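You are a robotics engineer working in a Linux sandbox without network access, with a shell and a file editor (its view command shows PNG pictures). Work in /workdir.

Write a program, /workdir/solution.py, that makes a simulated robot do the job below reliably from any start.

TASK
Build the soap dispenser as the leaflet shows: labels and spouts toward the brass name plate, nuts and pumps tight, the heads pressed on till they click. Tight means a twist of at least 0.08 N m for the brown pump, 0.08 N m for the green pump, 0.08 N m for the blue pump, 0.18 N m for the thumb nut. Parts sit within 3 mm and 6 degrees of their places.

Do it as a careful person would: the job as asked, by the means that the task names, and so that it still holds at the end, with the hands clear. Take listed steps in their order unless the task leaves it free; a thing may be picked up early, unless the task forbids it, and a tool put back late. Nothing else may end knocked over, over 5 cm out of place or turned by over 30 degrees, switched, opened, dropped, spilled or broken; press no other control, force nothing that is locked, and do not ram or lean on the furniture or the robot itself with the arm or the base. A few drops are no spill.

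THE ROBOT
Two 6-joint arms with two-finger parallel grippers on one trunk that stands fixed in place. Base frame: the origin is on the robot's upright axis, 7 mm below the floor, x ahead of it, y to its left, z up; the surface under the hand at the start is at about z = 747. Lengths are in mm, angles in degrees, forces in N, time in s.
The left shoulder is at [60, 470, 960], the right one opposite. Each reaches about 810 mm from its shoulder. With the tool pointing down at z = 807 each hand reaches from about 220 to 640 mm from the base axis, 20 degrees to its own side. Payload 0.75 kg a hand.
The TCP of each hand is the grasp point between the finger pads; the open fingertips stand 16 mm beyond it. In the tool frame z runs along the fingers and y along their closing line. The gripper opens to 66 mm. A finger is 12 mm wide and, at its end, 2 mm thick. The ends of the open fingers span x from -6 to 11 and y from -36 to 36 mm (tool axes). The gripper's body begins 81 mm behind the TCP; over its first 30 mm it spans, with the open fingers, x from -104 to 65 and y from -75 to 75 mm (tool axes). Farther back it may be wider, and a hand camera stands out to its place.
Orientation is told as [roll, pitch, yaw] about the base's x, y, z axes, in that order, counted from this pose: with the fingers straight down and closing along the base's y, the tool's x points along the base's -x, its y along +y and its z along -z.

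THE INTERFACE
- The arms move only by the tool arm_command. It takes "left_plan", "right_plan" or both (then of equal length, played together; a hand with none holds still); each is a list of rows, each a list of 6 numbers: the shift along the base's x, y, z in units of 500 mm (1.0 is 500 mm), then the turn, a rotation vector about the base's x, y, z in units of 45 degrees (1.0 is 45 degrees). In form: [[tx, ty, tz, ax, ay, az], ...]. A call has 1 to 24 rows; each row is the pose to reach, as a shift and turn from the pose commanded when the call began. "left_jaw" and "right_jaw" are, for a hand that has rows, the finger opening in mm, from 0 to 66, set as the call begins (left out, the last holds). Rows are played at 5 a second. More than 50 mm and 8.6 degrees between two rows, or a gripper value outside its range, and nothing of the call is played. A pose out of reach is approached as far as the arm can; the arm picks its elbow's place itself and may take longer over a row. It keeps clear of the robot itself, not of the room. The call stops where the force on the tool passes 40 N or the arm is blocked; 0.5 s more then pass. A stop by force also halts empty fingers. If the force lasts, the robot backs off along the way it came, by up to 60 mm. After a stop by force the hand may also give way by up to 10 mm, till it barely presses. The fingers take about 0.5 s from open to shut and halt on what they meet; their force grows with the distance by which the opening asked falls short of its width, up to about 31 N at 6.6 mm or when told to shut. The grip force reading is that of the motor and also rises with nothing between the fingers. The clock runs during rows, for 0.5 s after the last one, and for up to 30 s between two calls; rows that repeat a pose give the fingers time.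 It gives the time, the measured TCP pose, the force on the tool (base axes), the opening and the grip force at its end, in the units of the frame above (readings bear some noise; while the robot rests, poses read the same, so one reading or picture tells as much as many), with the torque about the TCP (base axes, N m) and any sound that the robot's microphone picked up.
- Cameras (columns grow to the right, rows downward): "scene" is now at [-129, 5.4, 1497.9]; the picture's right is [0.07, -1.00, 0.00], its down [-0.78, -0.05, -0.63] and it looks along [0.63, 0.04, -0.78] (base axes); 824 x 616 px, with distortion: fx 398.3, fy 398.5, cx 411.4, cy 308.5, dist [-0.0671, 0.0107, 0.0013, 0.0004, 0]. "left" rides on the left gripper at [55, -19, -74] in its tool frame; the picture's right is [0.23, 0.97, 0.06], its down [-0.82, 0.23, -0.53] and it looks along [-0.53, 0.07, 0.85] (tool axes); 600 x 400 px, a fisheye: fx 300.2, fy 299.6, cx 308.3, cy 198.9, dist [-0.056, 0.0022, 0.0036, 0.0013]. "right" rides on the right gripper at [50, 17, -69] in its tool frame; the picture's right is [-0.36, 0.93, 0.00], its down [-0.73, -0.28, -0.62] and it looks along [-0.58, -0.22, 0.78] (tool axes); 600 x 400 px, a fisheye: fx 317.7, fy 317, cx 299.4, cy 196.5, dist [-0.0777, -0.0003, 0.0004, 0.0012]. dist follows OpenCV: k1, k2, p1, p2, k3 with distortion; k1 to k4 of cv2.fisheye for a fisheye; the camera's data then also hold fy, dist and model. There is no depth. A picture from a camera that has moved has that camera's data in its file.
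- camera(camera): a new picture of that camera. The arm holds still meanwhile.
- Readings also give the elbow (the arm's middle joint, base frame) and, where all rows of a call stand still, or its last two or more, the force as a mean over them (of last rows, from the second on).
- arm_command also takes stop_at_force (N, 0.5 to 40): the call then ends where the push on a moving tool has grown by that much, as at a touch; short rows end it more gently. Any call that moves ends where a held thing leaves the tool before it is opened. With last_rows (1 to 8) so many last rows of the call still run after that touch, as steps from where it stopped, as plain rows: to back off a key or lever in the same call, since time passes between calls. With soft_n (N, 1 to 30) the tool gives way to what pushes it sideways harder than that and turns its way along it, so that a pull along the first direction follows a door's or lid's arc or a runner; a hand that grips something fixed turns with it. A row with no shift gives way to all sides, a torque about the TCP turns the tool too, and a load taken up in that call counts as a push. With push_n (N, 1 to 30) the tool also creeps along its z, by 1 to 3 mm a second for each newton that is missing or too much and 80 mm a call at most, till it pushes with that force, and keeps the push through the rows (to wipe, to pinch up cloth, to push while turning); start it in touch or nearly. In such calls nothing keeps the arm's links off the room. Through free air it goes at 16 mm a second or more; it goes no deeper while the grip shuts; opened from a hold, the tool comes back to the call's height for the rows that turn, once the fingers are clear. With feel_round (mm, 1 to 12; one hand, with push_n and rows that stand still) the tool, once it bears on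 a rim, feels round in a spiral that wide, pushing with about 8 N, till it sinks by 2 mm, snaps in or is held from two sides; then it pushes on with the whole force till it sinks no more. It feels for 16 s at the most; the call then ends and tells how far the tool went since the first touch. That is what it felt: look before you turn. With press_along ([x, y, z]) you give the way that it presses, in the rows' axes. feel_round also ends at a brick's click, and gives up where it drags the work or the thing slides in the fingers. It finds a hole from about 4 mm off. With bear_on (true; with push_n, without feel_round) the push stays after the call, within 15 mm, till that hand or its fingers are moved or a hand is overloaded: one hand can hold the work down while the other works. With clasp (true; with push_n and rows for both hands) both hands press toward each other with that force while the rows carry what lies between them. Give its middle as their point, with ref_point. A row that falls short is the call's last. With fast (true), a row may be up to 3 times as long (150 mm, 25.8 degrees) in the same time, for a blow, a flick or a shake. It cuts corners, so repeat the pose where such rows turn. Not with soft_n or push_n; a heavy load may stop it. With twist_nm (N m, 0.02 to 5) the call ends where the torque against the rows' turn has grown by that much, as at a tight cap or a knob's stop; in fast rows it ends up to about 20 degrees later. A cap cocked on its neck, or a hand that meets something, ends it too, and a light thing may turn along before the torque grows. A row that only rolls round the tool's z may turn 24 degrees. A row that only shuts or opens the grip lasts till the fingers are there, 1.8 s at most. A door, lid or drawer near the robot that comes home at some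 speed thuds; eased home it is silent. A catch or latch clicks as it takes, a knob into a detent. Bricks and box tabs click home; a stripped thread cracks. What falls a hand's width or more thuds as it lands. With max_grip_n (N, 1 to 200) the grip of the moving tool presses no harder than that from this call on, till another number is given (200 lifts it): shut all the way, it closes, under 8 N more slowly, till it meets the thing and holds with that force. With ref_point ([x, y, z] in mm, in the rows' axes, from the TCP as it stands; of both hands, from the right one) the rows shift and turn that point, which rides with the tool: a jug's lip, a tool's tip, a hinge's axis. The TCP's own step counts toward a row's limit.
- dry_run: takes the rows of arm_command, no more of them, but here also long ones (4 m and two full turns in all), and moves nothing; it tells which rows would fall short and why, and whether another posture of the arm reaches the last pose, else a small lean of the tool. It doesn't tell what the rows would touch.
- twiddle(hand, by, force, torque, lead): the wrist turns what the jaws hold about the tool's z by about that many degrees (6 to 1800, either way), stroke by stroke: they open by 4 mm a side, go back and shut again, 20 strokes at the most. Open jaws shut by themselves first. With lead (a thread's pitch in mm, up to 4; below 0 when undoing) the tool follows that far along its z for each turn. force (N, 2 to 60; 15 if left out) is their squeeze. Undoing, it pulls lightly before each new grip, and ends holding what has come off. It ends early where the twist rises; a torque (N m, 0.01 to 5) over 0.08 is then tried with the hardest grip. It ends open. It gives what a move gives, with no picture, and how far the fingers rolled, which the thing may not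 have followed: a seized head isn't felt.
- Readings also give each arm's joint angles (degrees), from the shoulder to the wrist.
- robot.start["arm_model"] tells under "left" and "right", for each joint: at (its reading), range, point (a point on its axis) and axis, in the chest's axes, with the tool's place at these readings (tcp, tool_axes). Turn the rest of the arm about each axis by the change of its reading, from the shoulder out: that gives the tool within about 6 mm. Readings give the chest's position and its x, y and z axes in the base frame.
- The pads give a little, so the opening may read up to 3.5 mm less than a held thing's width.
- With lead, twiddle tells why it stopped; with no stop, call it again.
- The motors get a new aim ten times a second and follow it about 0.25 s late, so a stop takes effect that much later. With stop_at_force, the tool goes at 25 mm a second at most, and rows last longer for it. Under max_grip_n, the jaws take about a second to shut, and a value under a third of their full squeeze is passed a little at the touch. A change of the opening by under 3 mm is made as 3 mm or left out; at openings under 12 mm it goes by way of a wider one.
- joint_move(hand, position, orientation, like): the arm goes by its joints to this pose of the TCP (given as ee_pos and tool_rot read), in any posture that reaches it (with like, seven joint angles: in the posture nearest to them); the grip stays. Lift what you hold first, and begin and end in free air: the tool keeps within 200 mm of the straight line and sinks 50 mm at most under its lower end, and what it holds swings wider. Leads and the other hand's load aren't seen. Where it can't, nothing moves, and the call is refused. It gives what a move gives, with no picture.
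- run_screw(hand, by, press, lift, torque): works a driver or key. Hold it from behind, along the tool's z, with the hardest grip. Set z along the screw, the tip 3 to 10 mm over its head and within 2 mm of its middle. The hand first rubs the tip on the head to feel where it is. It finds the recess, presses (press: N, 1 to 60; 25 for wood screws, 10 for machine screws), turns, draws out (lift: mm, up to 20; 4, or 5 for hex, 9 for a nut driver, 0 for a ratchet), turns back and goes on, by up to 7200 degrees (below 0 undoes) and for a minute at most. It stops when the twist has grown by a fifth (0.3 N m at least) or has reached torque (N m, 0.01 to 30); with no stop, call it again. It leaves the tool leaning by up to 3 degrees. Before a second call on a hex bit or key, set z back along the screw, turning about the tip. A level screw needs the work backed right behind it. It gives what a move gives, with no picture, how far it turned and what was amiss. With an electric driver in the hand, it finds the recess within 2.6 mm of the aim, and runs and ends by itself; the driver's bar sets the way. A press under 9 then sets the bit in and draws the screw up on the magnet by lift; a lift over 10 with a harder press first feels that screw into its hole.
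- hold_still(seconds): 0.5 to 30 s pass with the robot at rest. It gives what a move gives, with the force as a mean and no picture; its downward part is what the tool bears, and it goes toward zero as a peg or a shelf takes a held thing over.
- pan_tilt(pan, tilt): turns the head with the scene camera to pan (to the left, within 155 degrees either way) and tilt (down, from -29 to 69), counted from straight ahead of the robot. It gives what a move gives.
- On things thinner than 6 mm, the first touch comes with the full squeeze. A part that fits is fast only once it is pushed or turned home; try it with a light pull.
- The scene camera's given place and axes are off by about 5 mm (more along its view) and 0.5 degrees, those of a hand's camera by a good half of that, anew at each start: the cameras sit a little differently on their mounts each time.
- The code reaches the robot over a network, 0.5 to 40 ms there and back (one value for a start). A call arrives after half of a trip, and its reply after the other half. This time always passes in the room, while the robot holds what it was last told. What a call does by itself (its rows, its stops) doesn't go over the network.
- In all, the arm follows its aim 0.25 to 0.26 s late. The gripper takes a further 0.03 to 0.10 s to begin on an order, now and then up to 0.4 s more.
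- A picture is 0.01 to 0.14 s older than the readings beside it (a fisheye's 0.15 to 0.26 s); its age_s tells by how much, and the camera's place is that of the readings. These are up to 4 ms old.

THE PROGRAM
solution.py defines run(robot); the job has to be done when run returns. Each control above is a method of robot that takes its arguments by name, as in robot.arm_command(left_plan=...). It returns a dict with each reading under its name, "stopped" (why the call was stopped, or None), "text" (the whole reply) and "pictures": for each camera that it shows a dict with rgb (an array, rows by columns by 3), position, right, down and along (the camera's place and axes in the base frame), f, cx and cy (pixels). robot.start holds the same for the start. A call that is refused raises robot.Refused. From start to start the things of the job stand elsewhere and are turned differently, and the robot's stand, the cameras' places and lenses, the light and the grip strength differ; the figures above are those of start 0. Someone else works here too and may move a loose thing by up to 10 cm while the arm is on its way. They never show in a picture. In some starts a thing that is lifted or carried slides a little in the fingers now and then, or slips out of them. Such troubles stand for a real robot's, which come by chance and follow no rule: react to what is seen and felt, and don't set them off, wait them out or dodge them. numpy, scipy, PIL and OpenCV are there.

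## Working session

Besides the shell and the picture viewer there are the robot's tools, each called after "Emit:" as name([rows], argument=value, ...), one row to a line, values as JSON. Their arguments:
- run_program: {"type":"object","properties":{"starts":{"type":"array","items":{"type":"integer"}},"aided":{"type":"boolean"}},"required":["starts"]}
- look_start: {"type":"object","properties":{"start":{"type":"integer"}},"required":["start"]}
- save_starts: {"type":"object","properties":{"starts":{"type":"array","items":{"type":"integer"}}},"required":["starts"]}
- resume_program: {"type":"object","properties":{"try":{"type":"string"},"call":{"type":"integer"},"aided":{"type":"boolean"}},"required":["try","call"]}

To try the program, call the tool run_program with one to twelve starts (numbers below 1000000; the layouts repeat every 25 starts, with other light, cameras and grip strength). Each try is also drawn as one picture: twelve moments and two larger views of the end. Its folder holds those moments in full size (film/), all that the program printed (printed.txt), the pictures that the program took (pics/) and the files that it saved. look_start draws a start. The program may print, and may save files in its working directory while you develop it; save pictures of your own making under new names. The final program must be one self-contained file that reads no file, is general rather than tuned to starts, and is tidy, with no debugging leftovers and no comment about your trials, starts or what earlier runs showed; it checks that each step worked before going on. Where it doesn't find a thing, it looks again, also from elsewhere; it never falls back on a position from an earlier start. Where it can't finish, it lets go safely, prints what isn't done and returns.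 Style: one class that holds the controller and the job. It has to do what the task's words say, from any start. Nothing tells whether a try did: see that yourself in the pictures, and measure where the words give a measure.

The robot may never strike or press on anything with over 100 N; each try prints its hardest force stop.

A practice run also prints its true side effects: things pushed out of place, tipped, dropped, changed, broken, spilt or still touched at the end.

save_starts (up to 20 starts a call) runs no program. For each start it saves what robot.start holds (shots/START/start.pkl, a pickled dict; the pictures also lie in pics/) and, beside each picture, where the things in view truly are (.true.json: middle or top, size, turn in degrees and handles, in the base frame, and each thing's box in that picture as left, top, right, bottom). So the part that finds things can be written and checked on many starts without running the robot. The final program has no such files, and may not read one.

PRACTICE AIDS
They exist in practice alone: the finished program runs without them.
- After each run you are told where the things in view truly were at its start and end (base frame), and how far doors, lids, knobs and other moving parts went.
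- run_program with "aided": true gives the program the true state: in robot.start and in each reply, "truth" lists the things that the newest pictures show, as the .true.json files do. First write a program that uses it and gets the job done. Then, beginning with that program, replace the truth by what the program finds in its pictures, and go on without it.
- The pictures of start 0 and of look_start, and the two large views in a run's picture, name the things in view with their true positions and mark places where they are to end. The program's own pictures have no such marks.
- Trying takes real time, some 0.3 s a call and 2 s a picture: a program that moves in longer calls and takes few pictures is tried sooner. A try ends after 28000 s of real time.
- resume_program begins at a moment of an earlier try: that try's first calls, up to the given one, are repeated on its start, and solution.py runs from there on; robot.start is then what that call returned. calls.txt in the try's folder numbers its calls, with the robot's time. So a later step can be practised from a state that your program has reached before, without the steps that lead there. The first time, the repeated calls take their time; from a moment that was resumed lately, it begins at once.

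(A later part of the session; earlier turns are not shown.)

```bash
cd /workdir; cat > tab.py <<'E'
import json,glob,pickle,numpy as np
def things(i):
    out={}
    for c in ['scene','left','right']:
        for t in json.load(open(f'shots/{i}/pics/000_{c}.true.json'))['things']:
            out[(t['name'],tuple(t['centre']))]=t
    return list(out.values())
if __name__=='__main__':
  for i in range(28):
    T=things(i)
    s=pickle.load(open(f'shots/{i}/start.pkl','rb'))
    print(i, 'n',len(T),'cam',s['pictures']['scene']['position'],s['pictures']['scene']['f'],s['head pan, tilt'], 'L',s['left_ee_pos'],'R',s['right_ee_pos'])
    print('   ','; '.join(f"{t['name'].replace('pump','p').replace('bottle','b').replace('dispenser ','')} {t['centre'][0]:.0f},{t['centre'][1]:.0f} y{t['yaw']:.0f}"+(f" T{t['tilt']}" if t['tilt'] not in (0,90) else '') for t in T), 'z',T[0]['foot_top_z'][0])
E
python3 tab.py
```

```text
0 n 16 cam [-129.     5.4 1497.9] 398.3 [3.9, 51.1] L [424.8, 342.2, 1071.1] R [397.2, -122.8, 970.0]
    base 348,108 y-5; brown b 417,459 y147; green b 421,290 y-147; blue b 572,447 y-36; lock bar 282,335 y100; brown p 465,-198 y-68; brown p head 305,-47 y-154; green p 419,-451 y-59; green p head 502,-112 y89; blue p 446,5 y-32; blue p head 374,-153 y-75; thumb nut 256,-210 y-4; thumb nut 597,-96 y-38; p stand 560,-246 y-70; bar rest 284,331 y-79; leaflet 654,155 y-82 z 747.0
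1 n 15 cam [-132.6    4.2 1493.2] 404.9 [3.2, 54.7] L [381.4, 169.0, 969.4] R [322.8, -141.2, 994.7]
    base 466,64 y-70; brown b 481,271 y21; green b 567,326 y-4; blue b 404,238 y-84; lock bar 429,439 y-128; brown p 387,-229 y-54; brown p head 569,-76 y-70; green p 674,-150 y-59; green p head 567,153 y-30; blue p 487,-336 y-50; blue p head 671,77 y-10; thumb nut 601,67 y-65; thumb nut 325,10 y-88; bar rest 424,436 y-114; p stand 616,-226 y-88 z 745.0
2 n 15 cam [-132.9   -2.8 1492.8] 499.2 [-2.1, 55.0] L [340.8, 86.4, 992.4] R [325.4, -135.9, 1032.1]
    base 396,54 y172; brown b 643,50 y-112; green b 574,253 y-53; blue b 630,445 y14; lock bar 276,311 y-104; brown p 620,-64 y-165; brown p head 361,-94 y-59; green p 369,-188 y-122; green p head 449,-111 y-173; blue p 701,-313 y113; blue p head 514,-198 y94; thumb nut 425,-367 y139; thumb nut 504,-310 y-92; bar rest 275,308 y-83; p stand 638,-287 y-86 z 741.0
3 n 15 cam [-131.4    4.5 1494.6] 409.3 [3.3, 53.5] L [353.1, 223.6, 1068.2] R [333.2, -115.2, 1008.2]
    base 519,157 y-46; brown b 613,536 y-20; green b 311,187 y-31; blue b 364,337 y-178; lock bar 281,422 y86; brown p 415,-75 y-147; brown p head 358,-180 y175; green p 351,39 y-152; green p head 289,-70 y157; blue p 602,-246 y154; blue p head 320,-287 y40; thumb nut 518,-378 y-156; thumb nut 300,102 y-160; p stand 538,-112 y-117; bar rest 283,416 y-87 z 731.0
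4 n 16 cam [-134.8   15.5 1492.4] 385.4 [12.2, 55.3] L [330.0, 124.5, 1021.2] R [327.3, -130.2, 1016.1]
    base 355,68 y6; brown b 396,344 y18; green b 338,438 y-62; blue b 497,348 y143; lock bar 317,257 y113; brown p 601,-203 y-94; brown p head 372,-318 y83; green p 350,-43 y161; green p head 480,-380 y-99; blue p 466,-285 y-7; blue p head 552,-56 y-166; thumb nut 346,-174 y49; thumb nut 228,199 y70; bar rest 321,256 y-83; p stand 550,-161 y-32; leaflet 728,102 y-78 z 748.0
5 n 15 cam [-139.3    2.9 1485.8] 488.8 [2.4, 60.6] L [342.0, 84.0, 1024.4] R [325.5, -135.2, 1007.7]
    base 439,4 y-100; brown b 477,389 y-15; green b 529,202 y-147; blue b 680,416 y-132; lock bar 341,364 y96; brown p 422,-394 y180; brown p head 243,-340 y-173; green p 566,-340 y75; green p head 535,10 y-142; blue p 525,-379 y-32; blue p head 289,-126 y42; thumb nut 285,60 y15; thumb nut 600,81 y-177; p stand 444,-298 y-70; bar rest 341,359 y-84 z 731.0
6 n 16 cam [-134.7   16.2 1492.6] 474.3 [12.6, 55.1] L [334.1, 114.0, 990.1] R [315.5, -159.1, 1043.9]
    base 461,60 y-96; brown b 456,310 y151; green b 269,164 y140; blue b 307,82 y139; lock bar 328,327 y-81; brown p 518,-288 y-145; brown p head 309,-74 y-147; green p 257,-247 y118; green p head 439,-117 y-166; blue p 662,-320 y-136; blue p head 377,-298 y12; thumb nut 280,12 y90; thumb nut 347,-161 y-51; bar rest 323,324 y-91; p stand 561,-273 y-66; leaflet 713,189 y-87 z 740.0
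7 n 15 cam [-1.3190e+02 -4.0000e-01  1.4939e+03] 430.5 [-0.4, 54.1] L [345.7, 67.8, 1032.8] R [334.5, -250.3, 1065.7]
    base 543,-98 y120; brown b 291,-90 y-151; green b 584,334 y-74; blue b 486,326 y19; lock bar 302,187 y101; brown p 273,-302 y83; brown p head 436,-288 y-137; green p 501,-266 y43; green p head 390,-566 y-55; blue p 315,-257 y-113; blue p head 329,-532 y90; thumb nut 370,-81 y75; thumb nut 371,-242 y6; bar rest 303,182 y-77; p stand 541,-446 y-39 z 730.0
8 n 15 cam [-126.9   -6.4 1501. ] 444.5 [-4.5, 48.8] L [343.9, 73.5, 1019.1] R [307.1, -175.3, 1097.9]
    base 486,-59 y64; brown b 493,192 y-149; green b 553,468 y-26; blue b 453,457 y-110; lock bar 295,250 y-104; brown p 428,-510 y134; brown p head 344,-127 y28; green p 500,-500 y-14; green p head 367,-303 y-107; blue p 620,-461 y69; blue p head 276,-22 y125; thumb nut 313,-389 y-168; thumb nut 333,-208 y-26; bar rest 299,251 y-117; p stand 521,-355 y-68 z 750.0
9 n 15 cam [-1.3940e+02  1.4000e+00  1.4857e+03] 388.1 [1.2, 60.7] L [334.0, 251.7, 1066.6] R [343.8, -77.3, 1038.0]
    base 459,173 y160; brown b 530,461 y79; green b 373,319 y58; blue b 469,302 y97; lock bar 277,366 y80; brown p 344,89 y-59; brown p head 263,-306 y-68; green p 447,-381 y-81; green p head 309,-15 y52; blue p 549,22 y-146; blue p head 297,-98 y-127; thumb nut 404,-70 y137; thumb nut 230,161 y24; bar rest 281,368 y-104; p stand 544,-248 y-34 z 745.0
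10 n 16 cam [-141.3   12.6 1484.9] 418.7 [10.8, 61.3] L [365.7, 665.9, 1032.7] R [389.0, -258.6, 1011.0]
    base 439,-3 y-114; brown b 325,539 y49; green b 428,308 y-149; blue b 527,260 y-101; lock bar 237,299 y-79; brown p 603,152 y-128; brown p head 468,-281 y-4; green p 457,-175 y39; green p head 423,-373 y156; blue p 356,-284 y80; blue p head 577,5 y-160; thumb nut 568,-114 y-45; thumb nut 310,-127 y-13; p stand 605,-283 y-105; green tea carton 217,945 y-74; coffee spoon 109,896 y-78 z 737.0
11 n 16 cam [-125.9  -23.3 1507.6] 461.2 [-16.0, 44.3] L [394.6, 470.7, 1024.6] R [395.2, -428.2, 1029.9]
    base 427,-187 y-95; brown b 558,-97 y-100; green b 537,150 y27; blue b 555,42 y0; lock bar 394,188 y-104; brown p 497,-606 y-115; brown p head 225,-386 y114; green p 539,-512 y-92; green p head 220,-510 y-143; blue p 328,-438 y64; blue p head 572,-183 y-107; thumb nut 325,-87 y41; thumb nut 350,-130 y104; p stand 420,-507 y-106; bar rest 397,192 y-124; coffee spoon 510,756 y-104 z 746.0
12 n 14 cam [-130.1    1.7 1496.2] 424.6 [1.3, 52.4] L [268.8, 106.0, 1061.7] R [263.7, -115.5, 1081.7]
    base 523,13 y-139; brown b 454,315 y131; green b 477,214 y100; blue b 529,496 y164; lock bar 334,279 y-108; brown p 470,-361 y-136; brown p head 645,-198 y-145; green p 291,-77 y-127; green p head 668,-254 y-124; blue p head 405,136 y-117; thumb nut 363,-469 y-169; thumb nut 346,-82 y87; bar rest 336,282 y-95; p stand 526,-302 y-103 z 740.0
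13 n 16 cam [-135.6   -3.4 1489.8] 484.5 [-2.7, 57.3] L [343.3, 76.4, 972.5] R [391.0, -240.9, 1021.0]
    base 460,57 y10; brown b 525,184 y177; green b 420,382 y-120; blue b 523,277 y-96; lock bar 289,245 y-80; brown p 729,-207 y6; brown p head 535,-380 y127; green p 692,-381 y129; green p head 308,-105 y-125; blue p 578,-296 y-20; blue p head 416,-254 y89; thumb nut 333,-368 y175; thumb nut 406,-113 y-115; bar rest 292,246 y-91; p stand 658,-226 y-51; leaflet 758,167 y-71 z 750.0
14 n 15 cam [-127.6   26.9 1506.6] 485.5 [18.7, 44.9] L [315.6, 159.2, 1083.6] R [333.3, -114.7, 1030.6]
    base 500,146 y-95; brown b 524,345 y85; green b 600,183 y-126; blue b 595,376 y79; lock bar 325,423 y106; brown p 500,-78 y-112; brown p head 345,-110 y55; green p 647,69 y-66; green p head 301,88 y77; blue p 403,0 y-46; blue p head 438,-98 y-176; thumb nut 273,-38 y-133; thumb nut 302,-195 y-38; p stand 528,-178 y-94; bar rest 324,421 y-100 z 739.0
15 n 15 cam [-139.    -3.2 1486.1] 336.8 [-2.7, 60.4] L [279.9, 70.6, 1046.8] R [408.1, -241.9, 1025.9]
    base 521,-6 y39; brown b 509,308 y26; green b 558,166 y-127; blue b 624,336 y-12; lock bar 331,279 y-41; brown p 609,-171 y-33; brown p head 463,-314 y38; green p 406,-449 y-105; green p head 377,-200 y152; blue p 648,-439 y-79; blue p head 367,-350 y72; thumb nut 585,-471 y-152; thumb nut 305,84 y147; p stand 611,-294 y-70; bar rest 334,274 y-60 z 740.0
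16 n 15 cam [-1.3010e+02  2.0000e-01  1.4962e+03] 404.2 [0.2, 52.4] L [340.2, 90.7, 1002.3] R [323.3, -140.2, 1035.2]
    base 446,85 y-172; brown b 771,318 y67; green b 569,339 y128; blue b 687,230 y-17; lock bar 454,380 y117; brown p 553,-80 y33; brown p head 361,-187 y153; green p 536,-165 y81; green p head 355,-85 y-39; blue p 369,-321 y-162; blue p head 260,-154 y-44; thumb nut 387,187 y24; thumb nut 308,-35 y-16; p stand 495,-243 y-97; bar rest 453,382 y-81 z 745.0
17 n 16 cam [-1.3790e+02  3.0000e-01  1.4871e+03] 383.5 [0.3, 59.5] L [346.6, 62.3, 1030.5] R [397.7, -264.9, 1019.6]
    base 380,-64 y-95; brown b 300,396 y17; green b 379,119 y50; blue b 395,282 y-97; lock bar 263,206 y-93; brown p 286,-55 y-143; brown p head 265,18 y-175; green p 310,-314 y-73; green p head 472,-492 y56; blue p 497,-169 y78; blue p head 272,-189 y-154; thumb nut 205,-163 y162; thumb nut 301,-395 y6; p stand 503,-335 y-77; bar rest 265,205 y-81; leaflet 690,-18 y-89 z 739.0
18 n 16 cam [-142.3  -10.7 1483.7] 409.6 [-9.4, 62.4] L [347.8, 55.6, 1002.3] R [405.1, -302.4, 1008.8]
    base 425,1 y-101; brown b 307,-72 y134; green b 449,209 y-89; blue b 520,191 y147; lock bar 320,217 y-105; brown p 290,-457 y52; brown p head 320,-139 y114; green p 440,-565 y-142; green p head 241,-51 y172; blue p 525,-376 y36; blue p head 378,-474 y-142; thumb nut 299,-295 y-8; thumb nut 616,-444 y13; p stand 487,-385 y-92; bar rest 320,217 y-96; leaflet 754,-101 y-88 z 742.0
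19 n 15 cam [-122.5    6.7 1508.3] 412.1 [4.5, 43.8] L [337.4, 103.0, 1046.4] R [364.1, -251.0, 1074.7]
    base 448,-1 y-13; brown b 331,215 y179; green b 395,99 y96; blue b 624,392 y-64; lock bar 446,333 y90; brown p 597,-376 y16; brown p head 287,-383 y41; green p 495,-301 y-179; green p head 613,67 y-69; blue p 306,-214 y76; blue p head 462,151 y-93; thumb nut 398,-235 y106; thumb nut 355,-131 y47; p stand 539,-256 y-81; bar rest 441,332 y-92 z 734.0
20 n 16 cam [-125.8   18.4 1505.6] 351.1 [12.8, 45.6] L [420.9, 305.6, 1010.8] R [279.9, -68.5, 1038.0]
    base 418,103 y-60; brown b 489,168 y39; green b 427,406 y-28; blue b 242,230 y-81; lock bar 281,435 y80; brown p 385,-144 y-42; brown p head 560,142 y-148; green p 516,-281 y-71; green p head 272,84 y-56; blue p 382,-64 y9; blue p head 339,20 y-171; thumb nut 469,-112 y34; thumb nut 564,68 y155; bar rest 281,441 y-110; leaflet 755,264 y-79; p stand 616,-109 y-80 z 738.0
21 n 15 cam [-131.     2.9 1495. ] 493.3 [2.2, 53.2] L [348.9, 43.4, 991.6] R [391.4, -283.3, 1080.7]
    base 482,9 y-89; brown b 527,200 y123; green b 552,434 y-133; blue b 284,245 y137; lock bar 415,311 y-98; brown p 668,-30 y73; brown p head 505,-253 y-93; green p 411,-202 y155; green p head 407,-335 y-140; blue p 344,-255 y-33; blue p head 705,-386 y138; thumb nut 533,-351 y170; thumb nut 481,-364 y-119; bar rest 410,314 y-102; p stand 628,-230 y-57 z 745.0
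22 n 15 cam [-133.8   10.6 1492.5] 484.0 [8.3, 55.2] L [310.4, 169.2, 1056.2] R [344.5, -69.3, 964.5]
    base 533,42 y-166; brown b 524,378 y29; green b 617,163 y170; blue b 555,248 y-63; lock bar 320,221 y-91; brown p 703,-267 y-150; brown p head 357,-75 y-163; green p 570,-91 y-107; green p head 657,231 y-9; blue p 372,-173 y-177; blue p head 519,-363 y-37; thumb nut 529,-260 y75; thumb nut 478,232 y116; bar rest 315,221 y-83; p stand 602,-161 y-36 z 742.0
23 n 15 cam [-135.1    3.2 1490.3] 464.6 [2.6, 56.9] L [388.1, 151.8, 963.3] R [361.9, -207.4, 1049.7]
    base 538,32 y-96; brown b 572,293 y-148; green b 686,559 y-113; blue b 604,409 y25; lock bar 430,260 y80; brown p 571,-392 y-75; brown p head 449,-92 y-57; green p 630,-5 y61; green p head 444,-6 y-141; blue p 329,-311 y-73; blue p head 358,-97 y26; thumb nut 498,-266 y-72; thumb nut 348,-219 y-72; bar rest 435,262 y-98; p stand 680,-220 y-155 z 740.0
24 n 15 cam [-124.8  -13.5 1505.6] 407.0 [-9.3, 45.6] L [350.2, 29.0, 957.2] R [420.5, -389.0, 1082.1]
    base 405,-22 y-154; brown b 561,62 y-148; green b 573,343 y140; blue b 661,163 y174; lock bar 408,216 y-65; brown p 260,-245 y91; brown p head 401,-115 y114; green p 545,-371 y71; green p head 345,-470 y-1; blue p 272,-355 y152; blue p head 452,-419 y25; thumb nut 327,163 y-53; thumb nut 406,-297 y47; bar rest 412,216 y-82; p stand 569,-314 y-91 z 735.0
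25 n 16 cam [-1.2920e+02 -9.0000e-01  1.4974e+03] 499.3 [-0.7, 51.5] L [361.8, 296.5, 1086.4] R [283.2, -51.5, 1043.3]
    base 348,108 y-5; brown b 417,459 y147; green b 421,290 y-147; blue b 572,447 y-36; lock bar 282,335 y100; brown p 465,-198 y-68; brown p head 305,-47 y-154; green p 419,-451 y-59; green p head 502,-112 y89; blue p 446,5 y-32; blue p head 374,-153 y-75; thumb nut 256,-210 y-4; thumb nut 597,-96 y-38; bar rest 284,331 y-79; leaflet 654,155 y-82; p stand 560,-246 y-70 z 747.0
26 n 15 cam [-138.2   -1.9 1486.9] 390.4 [-1.6, 59.7] L [322.1, 145.8, 1060.8] R [315.7, -158.3, 1083.5]
    base 466,64 y-70; brown b 481,271 y21; green b 567,325 y-4; blue b 404,238 y-84; lock bar 429,439 y-128; brown p 387,-229 y-54; brown p head 568,-76 y-70; green p 674,-150 y-59; green p head 568,152 y-30; blue p 487,-336 y-50; blue p head 671,77 y-10; thumb nut 601,67 y-65; thumb nut 325,10 y-88; p stand 616,-226 y-88; bar rest 425,436 y-114 z 745.0
27 n 15 cam [-122.2   -8.9 1509.1] 360.8 [-6.0, 43.2] L [264.9, 113.8, 1064.3] R [316.1, -156.3, 1044.1]
    base 396,54 y172; brown b 643,50 y-112; green b 574,253 y-53; blue b 630,445 y14; lock bar 276,311 y-104; brown p 620,-64 y-165; brown p head 361,-94 y-59; green p 369,-188 y-122; green p head 449,-111 y-173; blue p 701,-313 y113; blue p head 514,-198 y94; thumb nut 425,-367 y139; thumb nut 504,-310 y-92; bar rest 275,308 y-83; p stand 638,-287 y-86 z 741.0
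```

```bash
cd /workdir; python3 - <<'E'
import cv2,numpy as np
ims=[cv2.resize(cv2.imread(f'/workdir/shots/{i}/pics/000_scene.png')[30:430,112:712],None,fx=1.0,fy=1.0) for i in range(12,24)]
cv2.imwrite('/workdir/v/b.png',np.vstack([np.hstack(ims[i*3:i*3+3]) for i in range(4)]))
E
```

```text
(no output)
```

View /workdir/v/b.png

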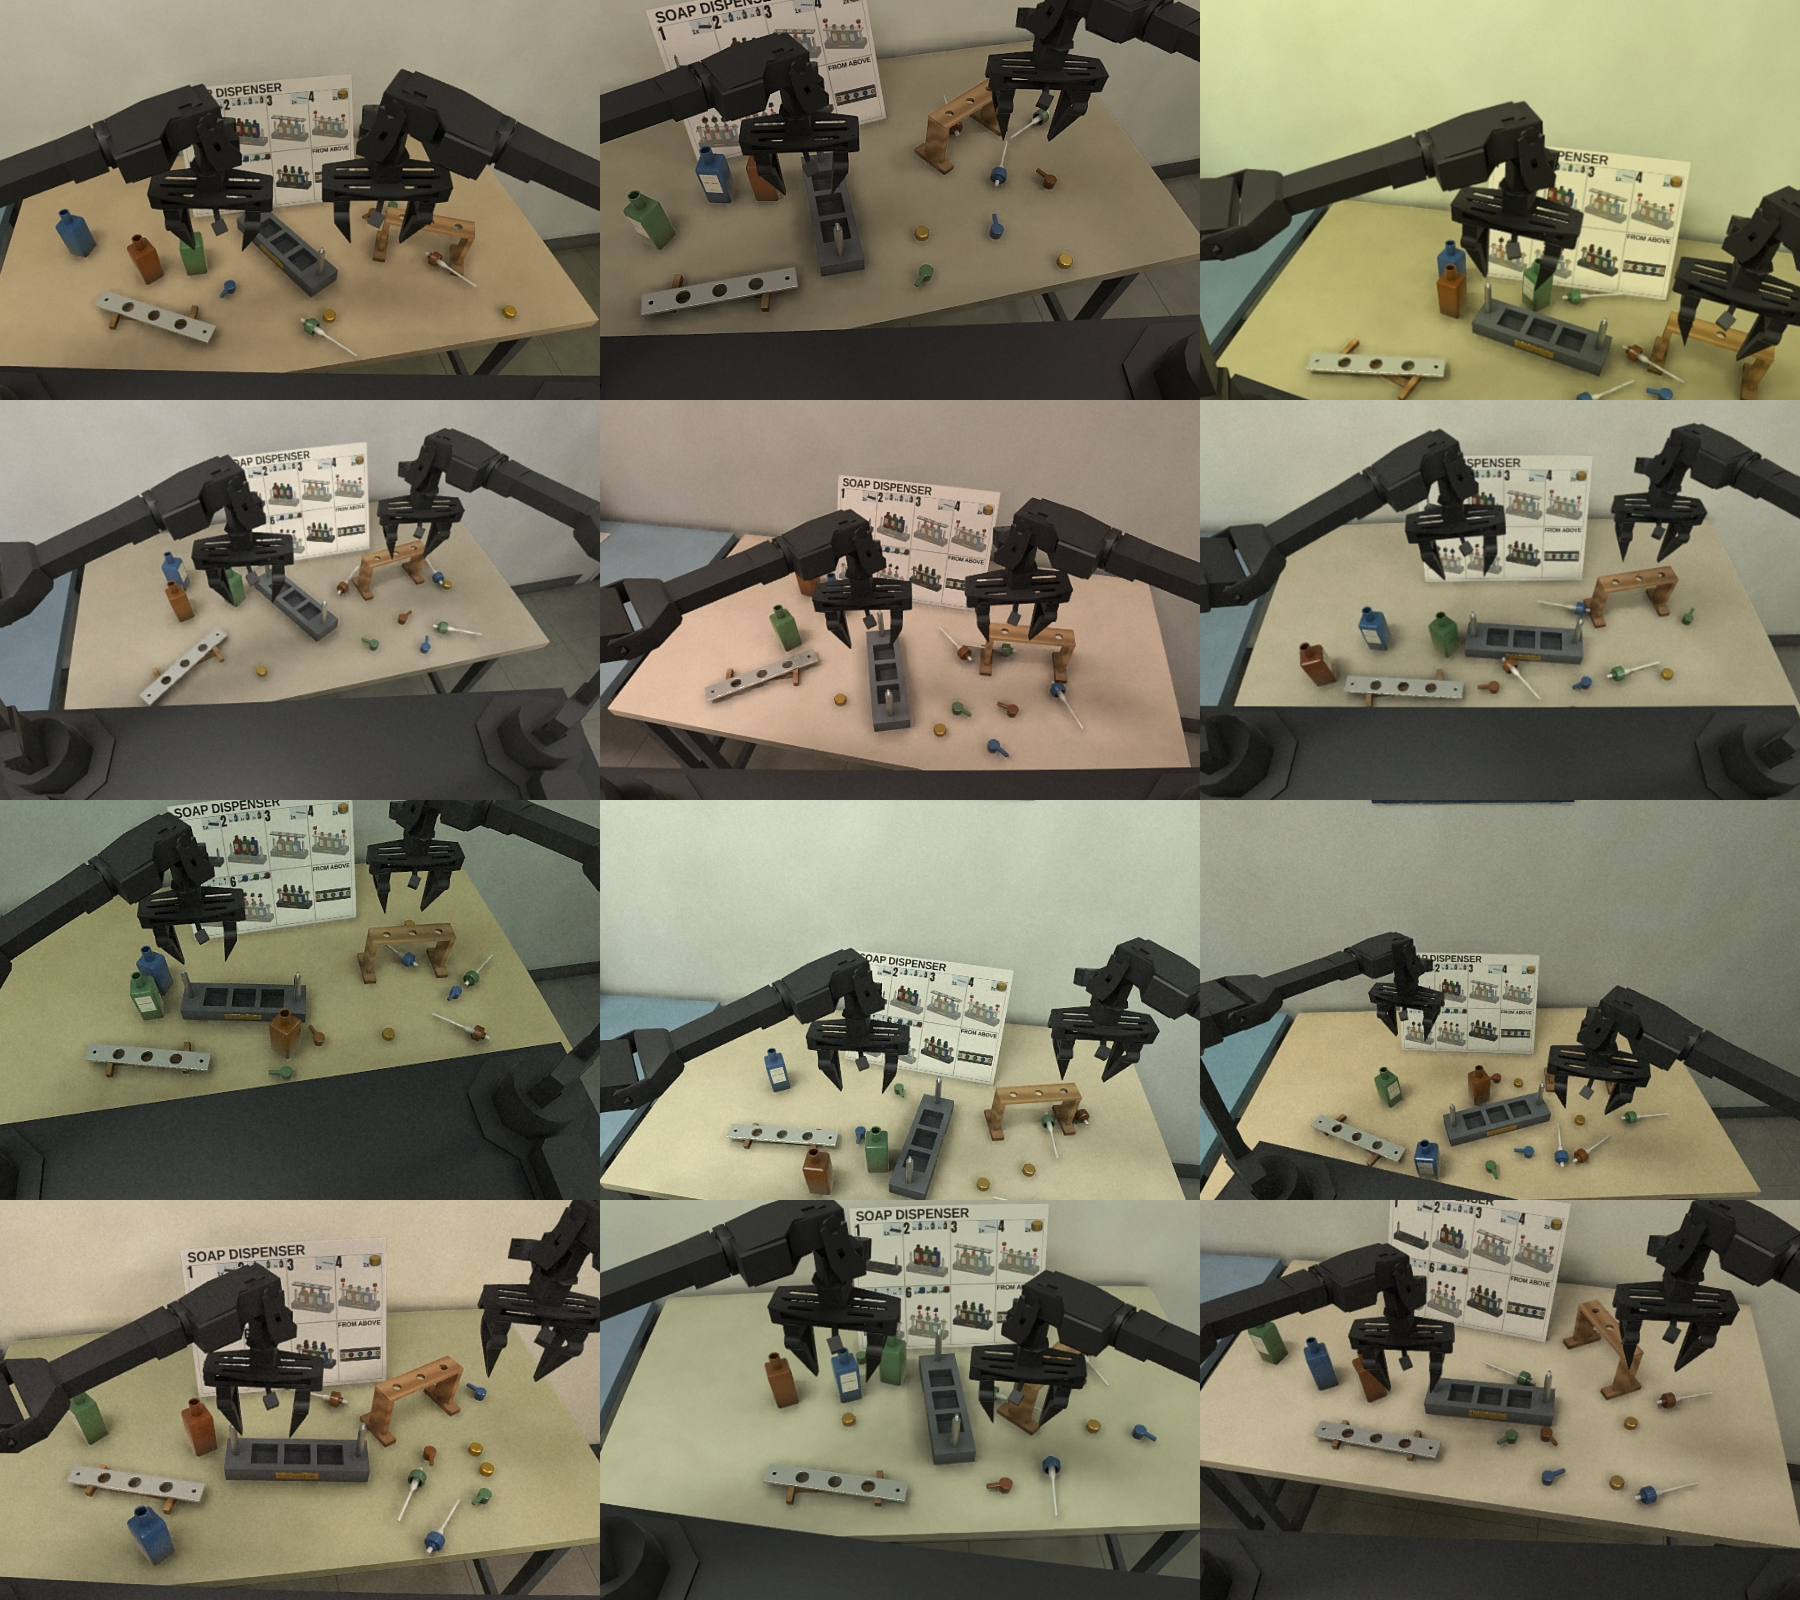

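```bash
cd /workdir; cat > cams.py <<'E'
import pickle,numpy as np
from scipy.spatial.transform import Rotation as Ro
R0=np.diag([-1.,1,-1])
np.set_printoptions(precision=2,suppress=True,linewidth=200)
for i in range(28):
    s=pickle.load(open(f'shots/{i}/start.pkl','rb'))
    o=f'{i:2d} '
    for h in ['left','right']:
        R=Ro.from_euler('xyz',s[h+'_tool_rot'],degrees=True).as_matrix()@R0
        p=s['pictures'][h]
        o+=f"{np.round(R.T@(p['position']-s[h+'_ee_pos']))} {R.T@p['along']} {R.T@p['right']} f{p['f']:.0f} {p['rgb'].shape[:2]} | "
    print(o, s['pictures']['scene']['rgb'].shape)
E
python3 cams.py; python3 - <<'E'
import cv2,numpy as np
ims=[cv2.imread(f'/workdir/shots/{i}/pics/000_{h}.png') for i in range(1,7) for h in ['left','right']]
cv2.imwrite('/workdir/v/b.png',np.vstack([np.hstack(ims[i*3:i*3+3]) for i in range(4)]))
E
```

```text
 0 [ 56. -18. -74.] [-0.53  0.07  0.84] [0.23 0.97 0.06] f300 (400, 600) | [ 50.  18. -68.] [-0.58 -0.22  0.78] [-0.36  0.93 -0.  ] f318 (400, 600) |  (616, 824, 3)
 1 [ 47.  -9. -70.] [-0.52  0.09  0.85] [0.19 0.98 0.01] f293 (400, 600) | [ 58.  12. -72.] [-0.59 -0.13  0.8 ] [-0.2   0.98  0.02] f295 (400, 600) |  (616, 824, 3)
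 2 [ 50. -14. -75.] [-0.61  0.15  0.78] [ 0.19  0.98 -0.04] f286 (400, 600) | [ 50.  12. -72.] [-0.62 -0.1   0.78] [-0.2   0.98 -0.03] f323 (400, 600) |  (616, 824, 3)
 3 [ 55. -13. -71.] [-0.52  0.13  0.84] [0.3  0.95 0.04] f313 (400, 600) | [ 51.  17. -70.] [-0.49 -0.2   0.85] [-0.24  0.97  0.09] f326 (400, 600) |  (616, 824, 3)
 4 [ 54. -14. -74.] [-0.6   0.19  0.78] [0.31 0.95 0.  ] f303 (400, 600) | [ 53.  16. -72.] [-0.5  -0.18  0.85] [-0.31  0.95  0.02] f313 (400, 600) |  (616, 824, 3)
 5 [ 57. -12. -75.] [-0.65  0.11  0.76] [0.18 0.98 0.02] f314 (400, 600) | [ 54.  11. -69.] [-0.61 -0.14  0.78] [-0.24  0.97 -0.  ] f339 (400, 600) |  (616, 824, 3)
 6 [ 47.  -8. -71.] [-0.6   0.22  0.77] [ 0.26  0.96 -0.07] f315 (400, 600) | [ 49.  18. -70.] [-0.57 -0.19  0.8 ] [-0.32  0.95  0.  ] f303 (400, 600) |  (616, 824, 3)
 7 [ 57. -11. -75.] [-0.62  0.16  0.77] [ 0.21  0.98 -0.03] f317 (400, 600) | [ 50.  16. -69.] [-0.59 -0.2   0.78] [-0.29  0.96  0.03] f302 (400, 600) |  (616, 824, 3)
 8 [ 50. -10. -71.] [-0.59  0.12  0.8 ] [0.3  0.95 0.08] f311 (400, 600) | [ 45.  18. -67.] [-0.62 -0.1   0.77] [-0.26  0.96 -0.08] f313 (400, 600) |  (616, 824, 3)
 9 [ 51.  -6. -71.] [-0.56  0.13  0.82] [ 0.19  0.98 -0.02] f290 (400, 600) | [ 52.  17. -72.] [-0.57 -0.15  0.81] [-0.3   0.95 -0.03] f301 (400, 600) |  (616, 824, 3)
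10 [ 55. -14. -74.] [-0.51  0.14  0.85] [ 0.17  0.98 -0.06] f326 (400, 600) | [ 52.  16. -69.] [-0.57 -0.14  0.81] [-0.19  0.98  0.04] f313 (400, 600) |  (616, 824, 3)
11 [ 49. -12. -71.] [-0.57  0.2   0.8 ] [ 0.31  0.95 -0.02] f318 (400, 600) | [ 56.  14. -73.] [-0.53 -0.16  0.83] [-0.24  0.97  0.04] f314 (400, 600) |  (616, 824, 3)
12 [ 50.  -6. -69.] [-0.6   0.17  0.78] [0.31 0.95 0.03] f318 (400, 600) | [ 52.   8. -73.] [-0.63 -0.2   0.75] [-0.34  0.94 -0.03] f306 (400, 600) |  (616, 824, 3)
13 [ 52. -15. -70.] [-0.55  0.17  0.82] [ 0.24  0.97 -0.04] f336 (400, 600) | [ 52.  12. -71.] [-0.6  -0.12  0.79] [-0.24  0.97 -0.04] f315 (400, 600) |  (616, 824, 3)
14 [ 49. -16. -69.] [-0.57  0.09  0.82] [0.29 0.95 0.1 ] f306 (400, 600) | [ 58.  17. -73.] [-0.54 -0.21  0.82] [-0.31  0.95  0.04] f298 (400, 600) |  (616, 824, 3)
15 [ 56. -14. -74.] [-0.58  0.16  0.8 ] [0.32 0.95 0.04] f328 (400, 600) | [ 52.  18. -71.] [-0.53 -0.08  0.84] [-0.17  0.99 -0.01] f340 (400, 600) |  (616, 824, 3)
16 [ 54.  -8. -75.] [-0.54  0.15  0.83] [ 0.17  0.98 -0.06] f324 (400, 600) | [ 51.  12. -69.] [-0.51 -0.2   0.84] [-0.31  0.95  0.03] f294 (400, 600) |  (616, 824, 3)
17 [ 46. -11. -70.] [-0.58  0.14  0.8 ] [0.27 0.96 0.03] f319 (400, 600) | [ 50.   9. -71.] [-0.59 -0.12  0.8 ] [-0.25  0.97 -0.04] f312 (400, 600) |  (616, 824, 3)
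18 [ 56.  -8. -71.] [-0.52  0.17  0.84] [ 0.22  0.97 -0.06] f320 (400, 600) | [ 49.  18. -72.] [-0.57 -0.15  0.81] [-0.32  0.94 -0.05] f310 (400, 600) |  (616, 824, 3)
19 [ 56.  -9. -70.] [-0.63  0.1   0.77] [0.29 0.95 0.11] f333 (400, 600) | [ 53.  13. -71.] [-0.62 -0.23  0.75] [-0.24  0.97  0.1 ] f320 (400, 600) |  (616, 824, 3)
20 [ 55. -11. -70.] [-0.64  0.16  0.75] [ 0.18  0.98 -0.05] f329 (400, 600) | [ 57.  12. -73.] [-0.6  -0.1   0.79] [-0.18  0.98 -0.01] f331 (400, 600) |  (616, 824, 3)
21 [ 55. -10. -72.] [-0.49  0.2   0.85] [ 0.36  0.93 -0.01] f333 (400, 600) | [ 52.  20. -72.] [-0.56 -0.08  0.82] [-0.22  0.97 -0.05] f321 (400, 600) |  (616, 824, 3)
22 [ 51. -18. -70.] [-0.52  0.15  0.84] [ 0.21  0.98 -0.04] f322 (400, 600) | [ 53.  17. -73.] [-0.61 -0.2   0.77] [-0.24  0.97  0.06] f334 (400, 600) |  (616, 824, 3)
23 [ 46. -17. -71.] [-0.54  0.16  0.83] [0.34 0.94 0.04] f301 (400, 600) | [ 49.   9. -72.] [-0.51 -0.2   0.84] [-0.36  0.93 -0.  ] f295 (400, 600) |  (616, 824, 3)
24 [ 52.  -7. -71.] [-0.54  0.14  0.83] [0.29 0.96 0.03] f307 (400, 600) | [ 49.  13. -68.] [-0.56 -0.08  0.83] [-0.14  0.99  0.01] f301 (400, 600) |  (616, 824, 3)
25 [ 52. -15. -75.] [-0.6   0.13  0.79] [ 0.2   0.98 -0.  ] f294 (400, 600) | [ 53.  12. -69.] [-0.54 -0.15  0.83] [-0.2   0.98  0.06] f309 (400, 600) |  (616, 824, 3)
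26 [ 48.  -5. -69.] [-0.55  0.17  0.82] [ 0.29  0.96 -0.01] f308 (400, 600) | [ 50.  20. -72.] [-0.65 -0.12  0.75] [-0.29  0.95 -0.1 ] f307 (400, 600) |  (616, 824, 3)
27 [ 47. -15. -72.] [-0.64  0.19  0.75] [ 0.28  0.96 -0.  ] f320 (400, 600) | [ 55.  10. -68.] [-0.57 -0.16  0.81] [-0.27  0.96 -0.01] f310 (400, 600) |  (616, 824, 3)
```

View /workdir/v/b.png

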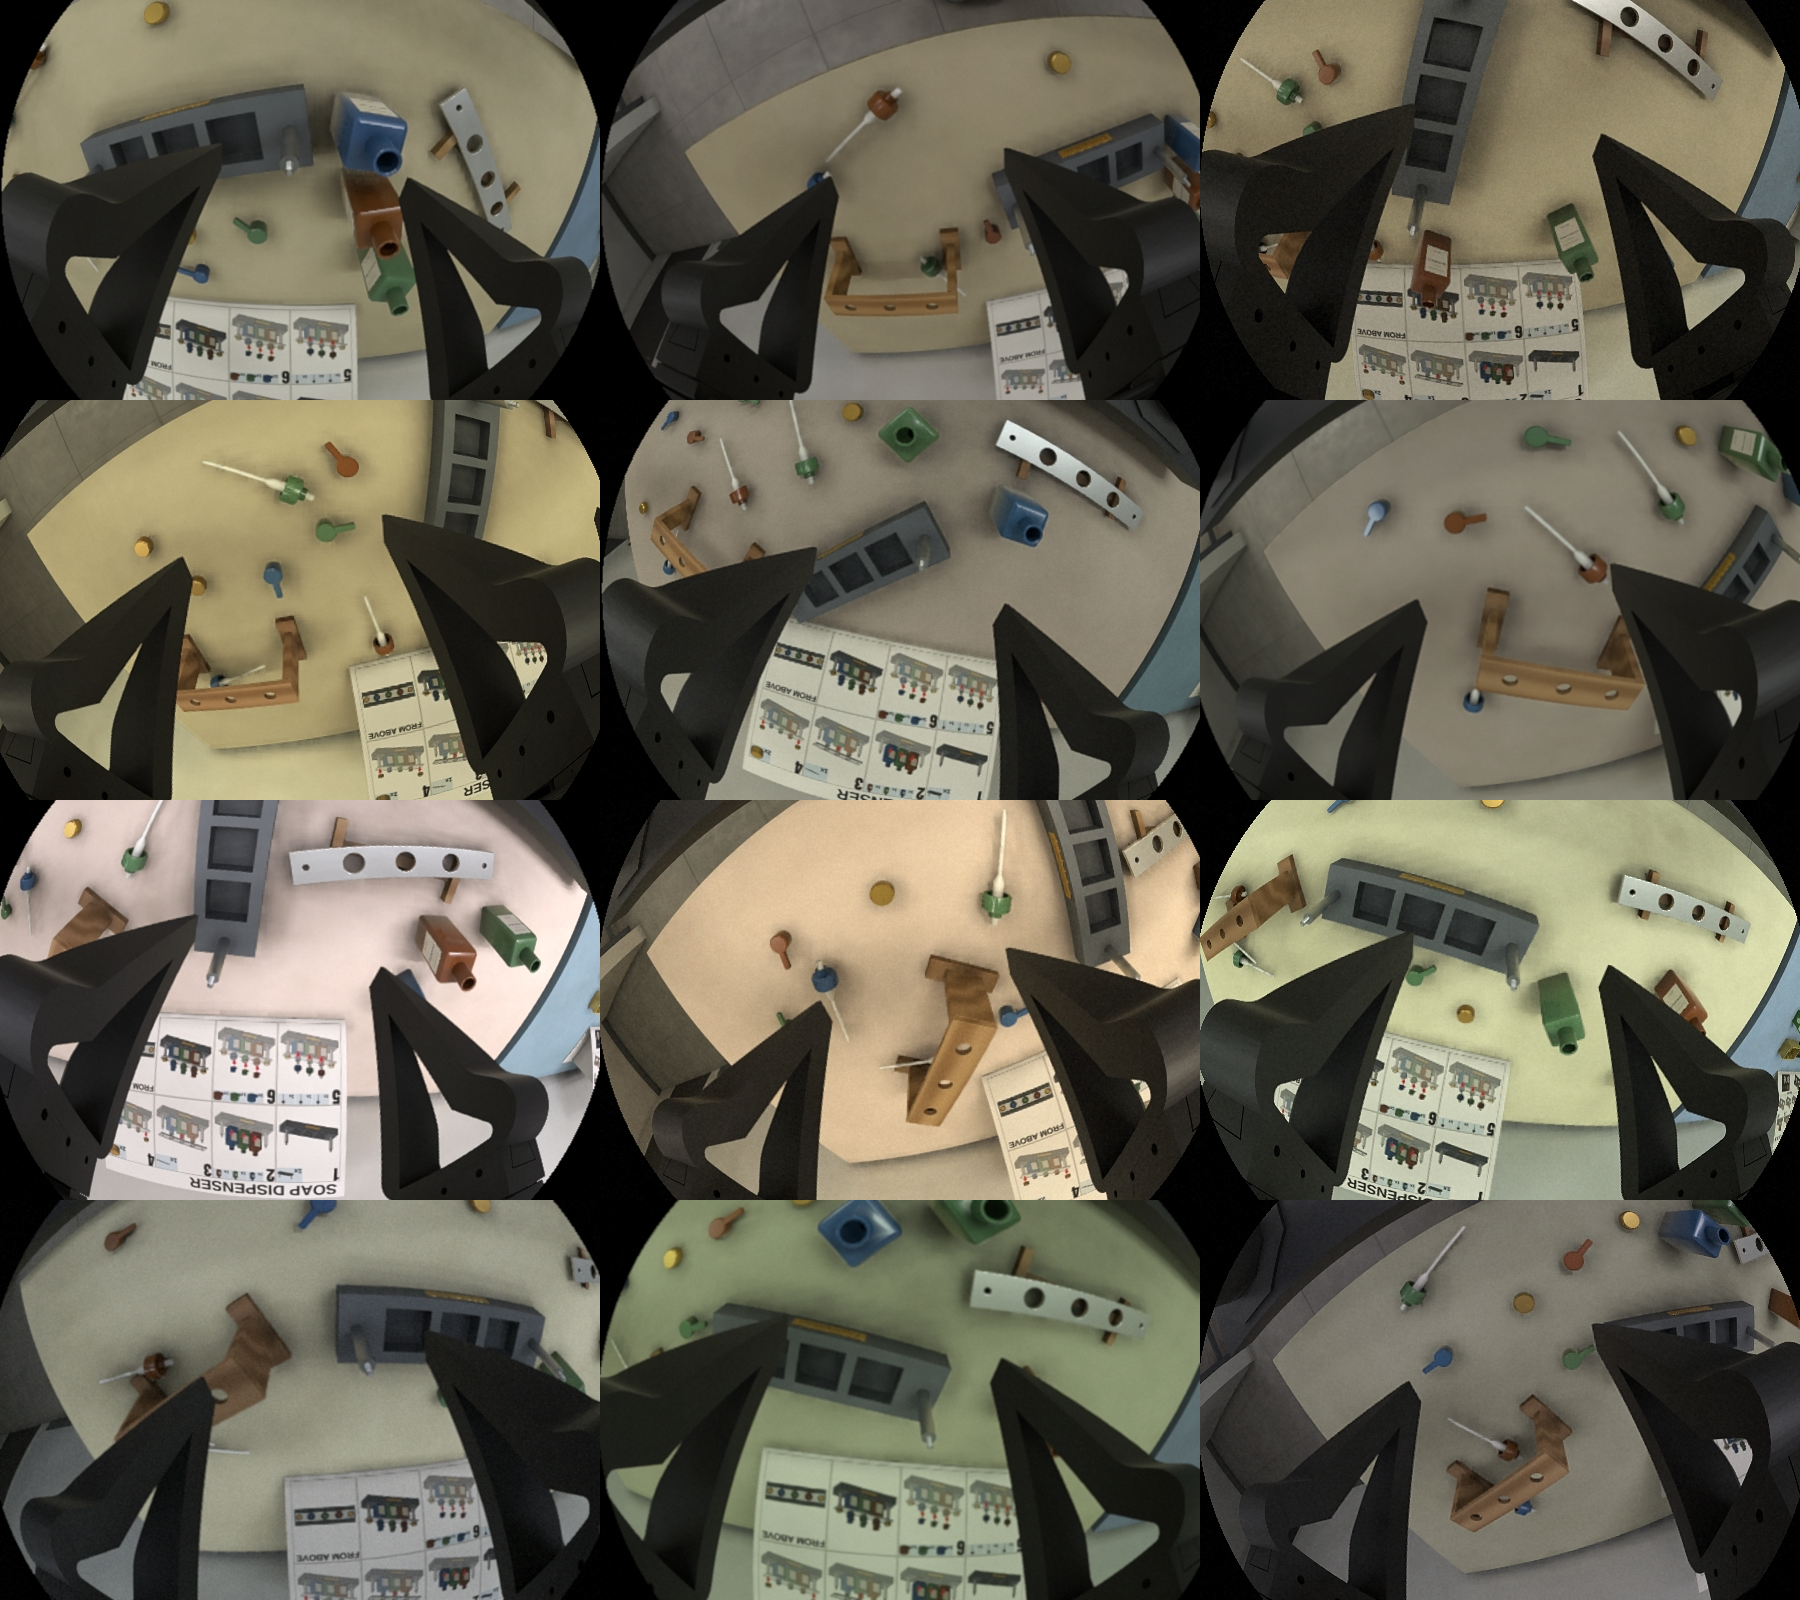

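```bash
cd /workdir; cat > solution.py <<'E'
import os, sys, time, pickle
import numpy as np
from scipy.spatial.transform import Rotation as Ro
R0=np.diag([-1.,1,-1])
def rot(r,p,y): return Ro.from_euler('xyz',[r,p,y],degrees=True).as_matrix()@R0
class X:
    def __init__(s,robot):
        s.r=robot; s.last=robot.start; s.log=[]
    def call(s,name,**k):
        t=time.time()
        o=getattr(s.r,name)(**k)
        if 'left_ee_pos' in o: s.last=o
        s.log.append((name,k,{a:b for a,b in o.items()}))
        print(name,'%.2f'%(time.time()-t),list(o.get('pictures',{})),o.get('stopped'),o.get('t'))
        return o
    def pose(s,h): return np.array(s.last[h+'_ee_pos']),rot(*s.last[h+'_tool_rot'])
    def go(s,h,p,R,jaw=None,it=1,**k):
        for _ in range(it):
            p0,Ra=s.pose(h); d=np.array(p)-p0; w=Ro.from_matrix(R@Ra.T).as_rotvec(degrees=True)
            n=int(min(24,max(1,np.ceil(np.linalg.norm(d)/30),np.ceil(np.linalg.norm(w)/7))))
            rows=[list(np.r_[d/500,w/45]*(i+1)/n) for i in range(n)]
            kk=dict(k); kk[h+'_plan']=rows
            if jaw is not None: kk[h+'_jaw']=jaw
            o=s.call('arm_command',**kk)
            p1,R1=s.pose(h)
            print('  err',np.round(p1-p,1),np.round(Ro.from_matrix(R1@R.T).as_rotvec(degrees=True),1),o[h+'_force'],o[h+'_wrist_torque'],o[h+'_joint angles'])
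        return o
def run(robot):
    print(os.getcwd(), os.path.exists('/workdir/tab.py'), sys.version, [a for a in dir(robot) if a[0]!='_'])
    x=X(robot)
    print(robot.start.get('truth'))
    o=x.go('left',[300,450,1050],rot(0,0,0),it=2); print(o['text'])
    x.go('right',[300,-450,1050],rot(0,0,0),it=2)
    o=x.call('camera',camera='scene'); print(o['text'])
    o=x.call('pan_tilt',pan=0,tilt=52); print(o['text'])
    for p,R in [([440,64,1000],rot(0,0,0)),([440,64,920],rot(0,0,0)),([440,64,920],rot(0,0,20)),([440,64,920],rot(0,0,-70)),([400,150,930],rot(0,-20,20)),([400,150,930],rot(0,20,20)),
                ([404,238,930],rot(0,0,6)),([404,238,890],rot(0,0,6)),([430,440,880],rot(0,0,-38)),([430,440,810],rot(0,0,-38)),([430,440,1000],rot(0,0,0))]:
        x.go('left',p,R,it=2); x.call('camera',camera='left')
    for p,R in [([387,-229,900],rot(0,0,0)),([370,-210,830],rot(0,0,-54)),([370,-210,830],rot(0,0,36)),([325,10,900],rot(0,0,0)),([325,10,790],rot(0,0,0)),([325,10,950],rot(0,0,0)),([570,-76,920],rot(0,0,0)),([600,-226,920],rot(0,0,0)),([400,-226,920],rot(0,-30,0))]:
        x.go('right',p,R,it=2); x.call('camera',camera='right')
    pickle.dump(x.log,open('log.pkl','wb'))
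E
```

```text
(no output)
```

Emit:
run_program(starts=[1], aided=true)

```text
start 1: the program ran to its end; ended at 63 s after 66 calls; force stops 0; side effects: none; picture: runs/004_start1/film.png
truly, at the start (base frame, mm): dispenser base middle [466.0, 64.0, 806.0], turned -70.0 degrees; brown bottle middle [481.0, 271.0, 806.0], turned 21.0 degrees; green bottle middle [567.0, 326.0, 806.0], turned -4.0 degrees; blue bottle middle [404.0, 238.0, 806.0], turned -84.0 degrees; lock bar middle [429.0, 439.0, 762.0], turned -128.0 degrees; brown pump middle [387.0, -229.0, 761.0], turned -54.0 degrees; brown pump head middle [569.0, -76.0, 755.0], turned -70.0 degrees; green pump middle [674.0, -150.0, 760.0], turned -59.0 degrees; green pump head middle [567.0, 153.0, 755.0], turned -30.0 degrees; blue pump middle [487.0, -336.0, 761.0], turned -50.0 degrees; blue pump head middle [671.0, 77.0, 755.0], turned -10.0 degrees; thumb nut middle [601.0, 67.0, 753.0], turned -65.0 degrees; thumb nut middle [325.0, 10.0, 753.0], turned -88.0 degrees; bar rest middle [424.0, 436.0, 752.0], turned -114.0 degrees; pump stand middle [616.0, -226.0, 800.0], turned -88.0 degrees
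truly, at the end (base frame, mm): dispenser base middle [466.0, 64.0, 806.0], turned -70.0 degrees; brown bottle middle [481.0, 271.0, 806.0], turned 21.0 degrees; green bottle middle [567.0, 326.0, 806.0], turned -4.0 degrees; blue bottle middle [411.0, 308.0, 769.0], turned -85.0 degrees; lock bar middle [428.0, 439.0, 762.0], turned -129.0 degrees; brown pump middle [387.0, -229.0, 761.0], turned -54.0 degrees; brown pump head middle [569.0, -76.0, 755.0], turned -70.0 degrees; green pump middle [674.0, -150.0, 760.0], turned -59.0 degrees; green pump head middle [567.0, 153.0, 755.0], turned -30.0 degrees; blue pump middle [487.0, -336.0, 761.0], turned -50.0 degrees; blue pump head middle [671.0, 77.0, 755.0], turned -10.0 degrees; thumb nut middle [601.0, 67.0, 753.0], turned -65.0 degrees; thumb nut middle [325.0, 10.0, 753.0], turned -88.0 degrees; pump stand middle [616.0, -226.0, 800.0], turned -88.0 degrees; bar rest middle [424.0, 436.0, 752.0], turned -114.0 degrees
and 0.61 [] None 43.2
  err [-1.1  0.9 -0.7] [-0.2 -0.1 -0.3] [0.5, 1.1, 2.7] [-0.13, 0.1, 0.03] [40.3, 22.3, 0.0, 106.0, -0.2, 51.7, 94.6]
camera 0.59 ['right'] None None
arm_command 1.49 [] None 46.5
  err [-2.6 -2.2 -4.1] [-0.4  0.8  0.3] [-5.3, -3.0, 0.9] [0.12, -0.15, 0.03] [39.9, 22.7, 0.0, 106.1, 0.3, 52.2, 3.4]
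arm_command 0.37 [] None 47.3
  err [-1.4 -1.6 -2.9] [-0.4  0.7 -0. ] [-4.0, -3.9, -0.8] [0.0, 0.1, -0.01] [39.9, 22.7, 0.0, 105.8, 0.3, 52.3, 3.6]
camera 0.58 ['right'] None None
arm_command 1.00 [] None 49.4
  err [ 1.1  0.6 -2.2] [-1.1 -0.9  0.3] [-6.4, -11.9, -1.0] [0.12, -0.01, 0.03] [61.5, 44.7, 0.0, 51.9, -1.2, 84.0, 61.3]
arm_command 0.62 [] None 50.1
  err [ 1.5  2.4 -2.2] [-0.3 -0.4 -0.3] [2.1, 4.4, 0.8] [-0.15, 0.02, 0.02] [61.2, 44.7, 0.0, 51.7, -0.4, 83.6, 61.5]
camera 0.55 ['right'] None None
arm_command 0.63 [] None 51.4
  err [-0.8  0.3  8.6] [ 0.6 -0.2 -0.2] [0.9, 0.4, 3.1] [-0.19, 0.03, 0.05] [61.1, 49.6, 0.0, 61.9, 0.2, 67.8, 61.2]
arm_command 0.34 [] None 52.1
  err [-1.6 -0.5 -1.3] [0.3 0.1 0.4] [-3.2, -6.6, 1.7] [0.11, -0.09, -0.02] [61.1, 50.6, 0.0, 62.1, 0.3, 67.1, 60.6]
camera 0.57 ['right'] None None
arm_command 0.83 [] None 53.9
  err [  3.1   0.3 -20.8] [-1.6  1.2  0.1] [0.0, 0.6, -3.9] [0.15, -0.01, -0.03] [60.7, 45.9, 0.0, 43.5, 0.3, 92.6, 60.6]
arm_command 0.36 [] None 54.6
  err [ 3.5 -0.9  1.5] [-0.3  0.2 -0.4] [2.9, 6.3, -2.9] [0.16, -0.02, 0.04] [60.7, 43.9, 0.0, 43.0, 0.0, 93.5, 61.0]
camera 0.80 ['right'] None None
arm_command 0.77 [] None 56.2
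  err [-125.5   39.7   31.7] [ 1.2 -0.7 -0.6] [-1.8, -3.0, 1.0] [-0.01, 0.0, -0.02] [48.3, 59.5, 0.0, 13.0, 0.3, 106.2, 49.0]
arm_command 0.34 [] None 56.9
  err [-124.8   40.5   31.6] [ 1.4 -0.9 -0.4] [-0.2, -0.5, 1.1] [-0.17, 0.11, -0.02] [48.3, 60.2, 0.0, 11.6, 0.3, 106.6, 48.8]
camera 0.58 ['right'] None None
arm_command 1.11 [] None 59.2
  err [-23.8  29.4   1.4] [ 0.6 -0.  -0.2] [-9.9, -4.9, -0.1] [0.1, -0.11, 0.01] [27.7, 60.3, 0.0, 17.4, 0.5, 102.1, 28.0]
arm_command 0.37 [] None 59.9
  err [-21.2  23.8  -4.4] [ 0.4  0.4 -0. ] [2.0, 0.9, 0.3] [-0.03, 0.15, -0.01] [27.1, 60.7, 0.0, 17.7, 0.5, 101.8, 27.1]
camera 0.84 ['right'] None None
arm_command 0.98 [] None 62.0
  err [2.  1.5 0.8] [-0.5 -0.  -0.1] [5.7, 6.3, -1.4] [-0.11, 0.14, -0.12] [45.5, 6.1, 0.0, 115.7, -33.1, 41.5, 67.3]
arm_command 0.36 [] None 62.7
  err [0.1 0.2 0.5] [-0.2 -0.   0.6] [6.5, 5.9, -1.8] [-0.17, 0.0, -0.02] [45.4, 5.4, 0.0, 116.6, -32.9, 40.6, 66.8]
camera 0.60 ['right'] None None
```

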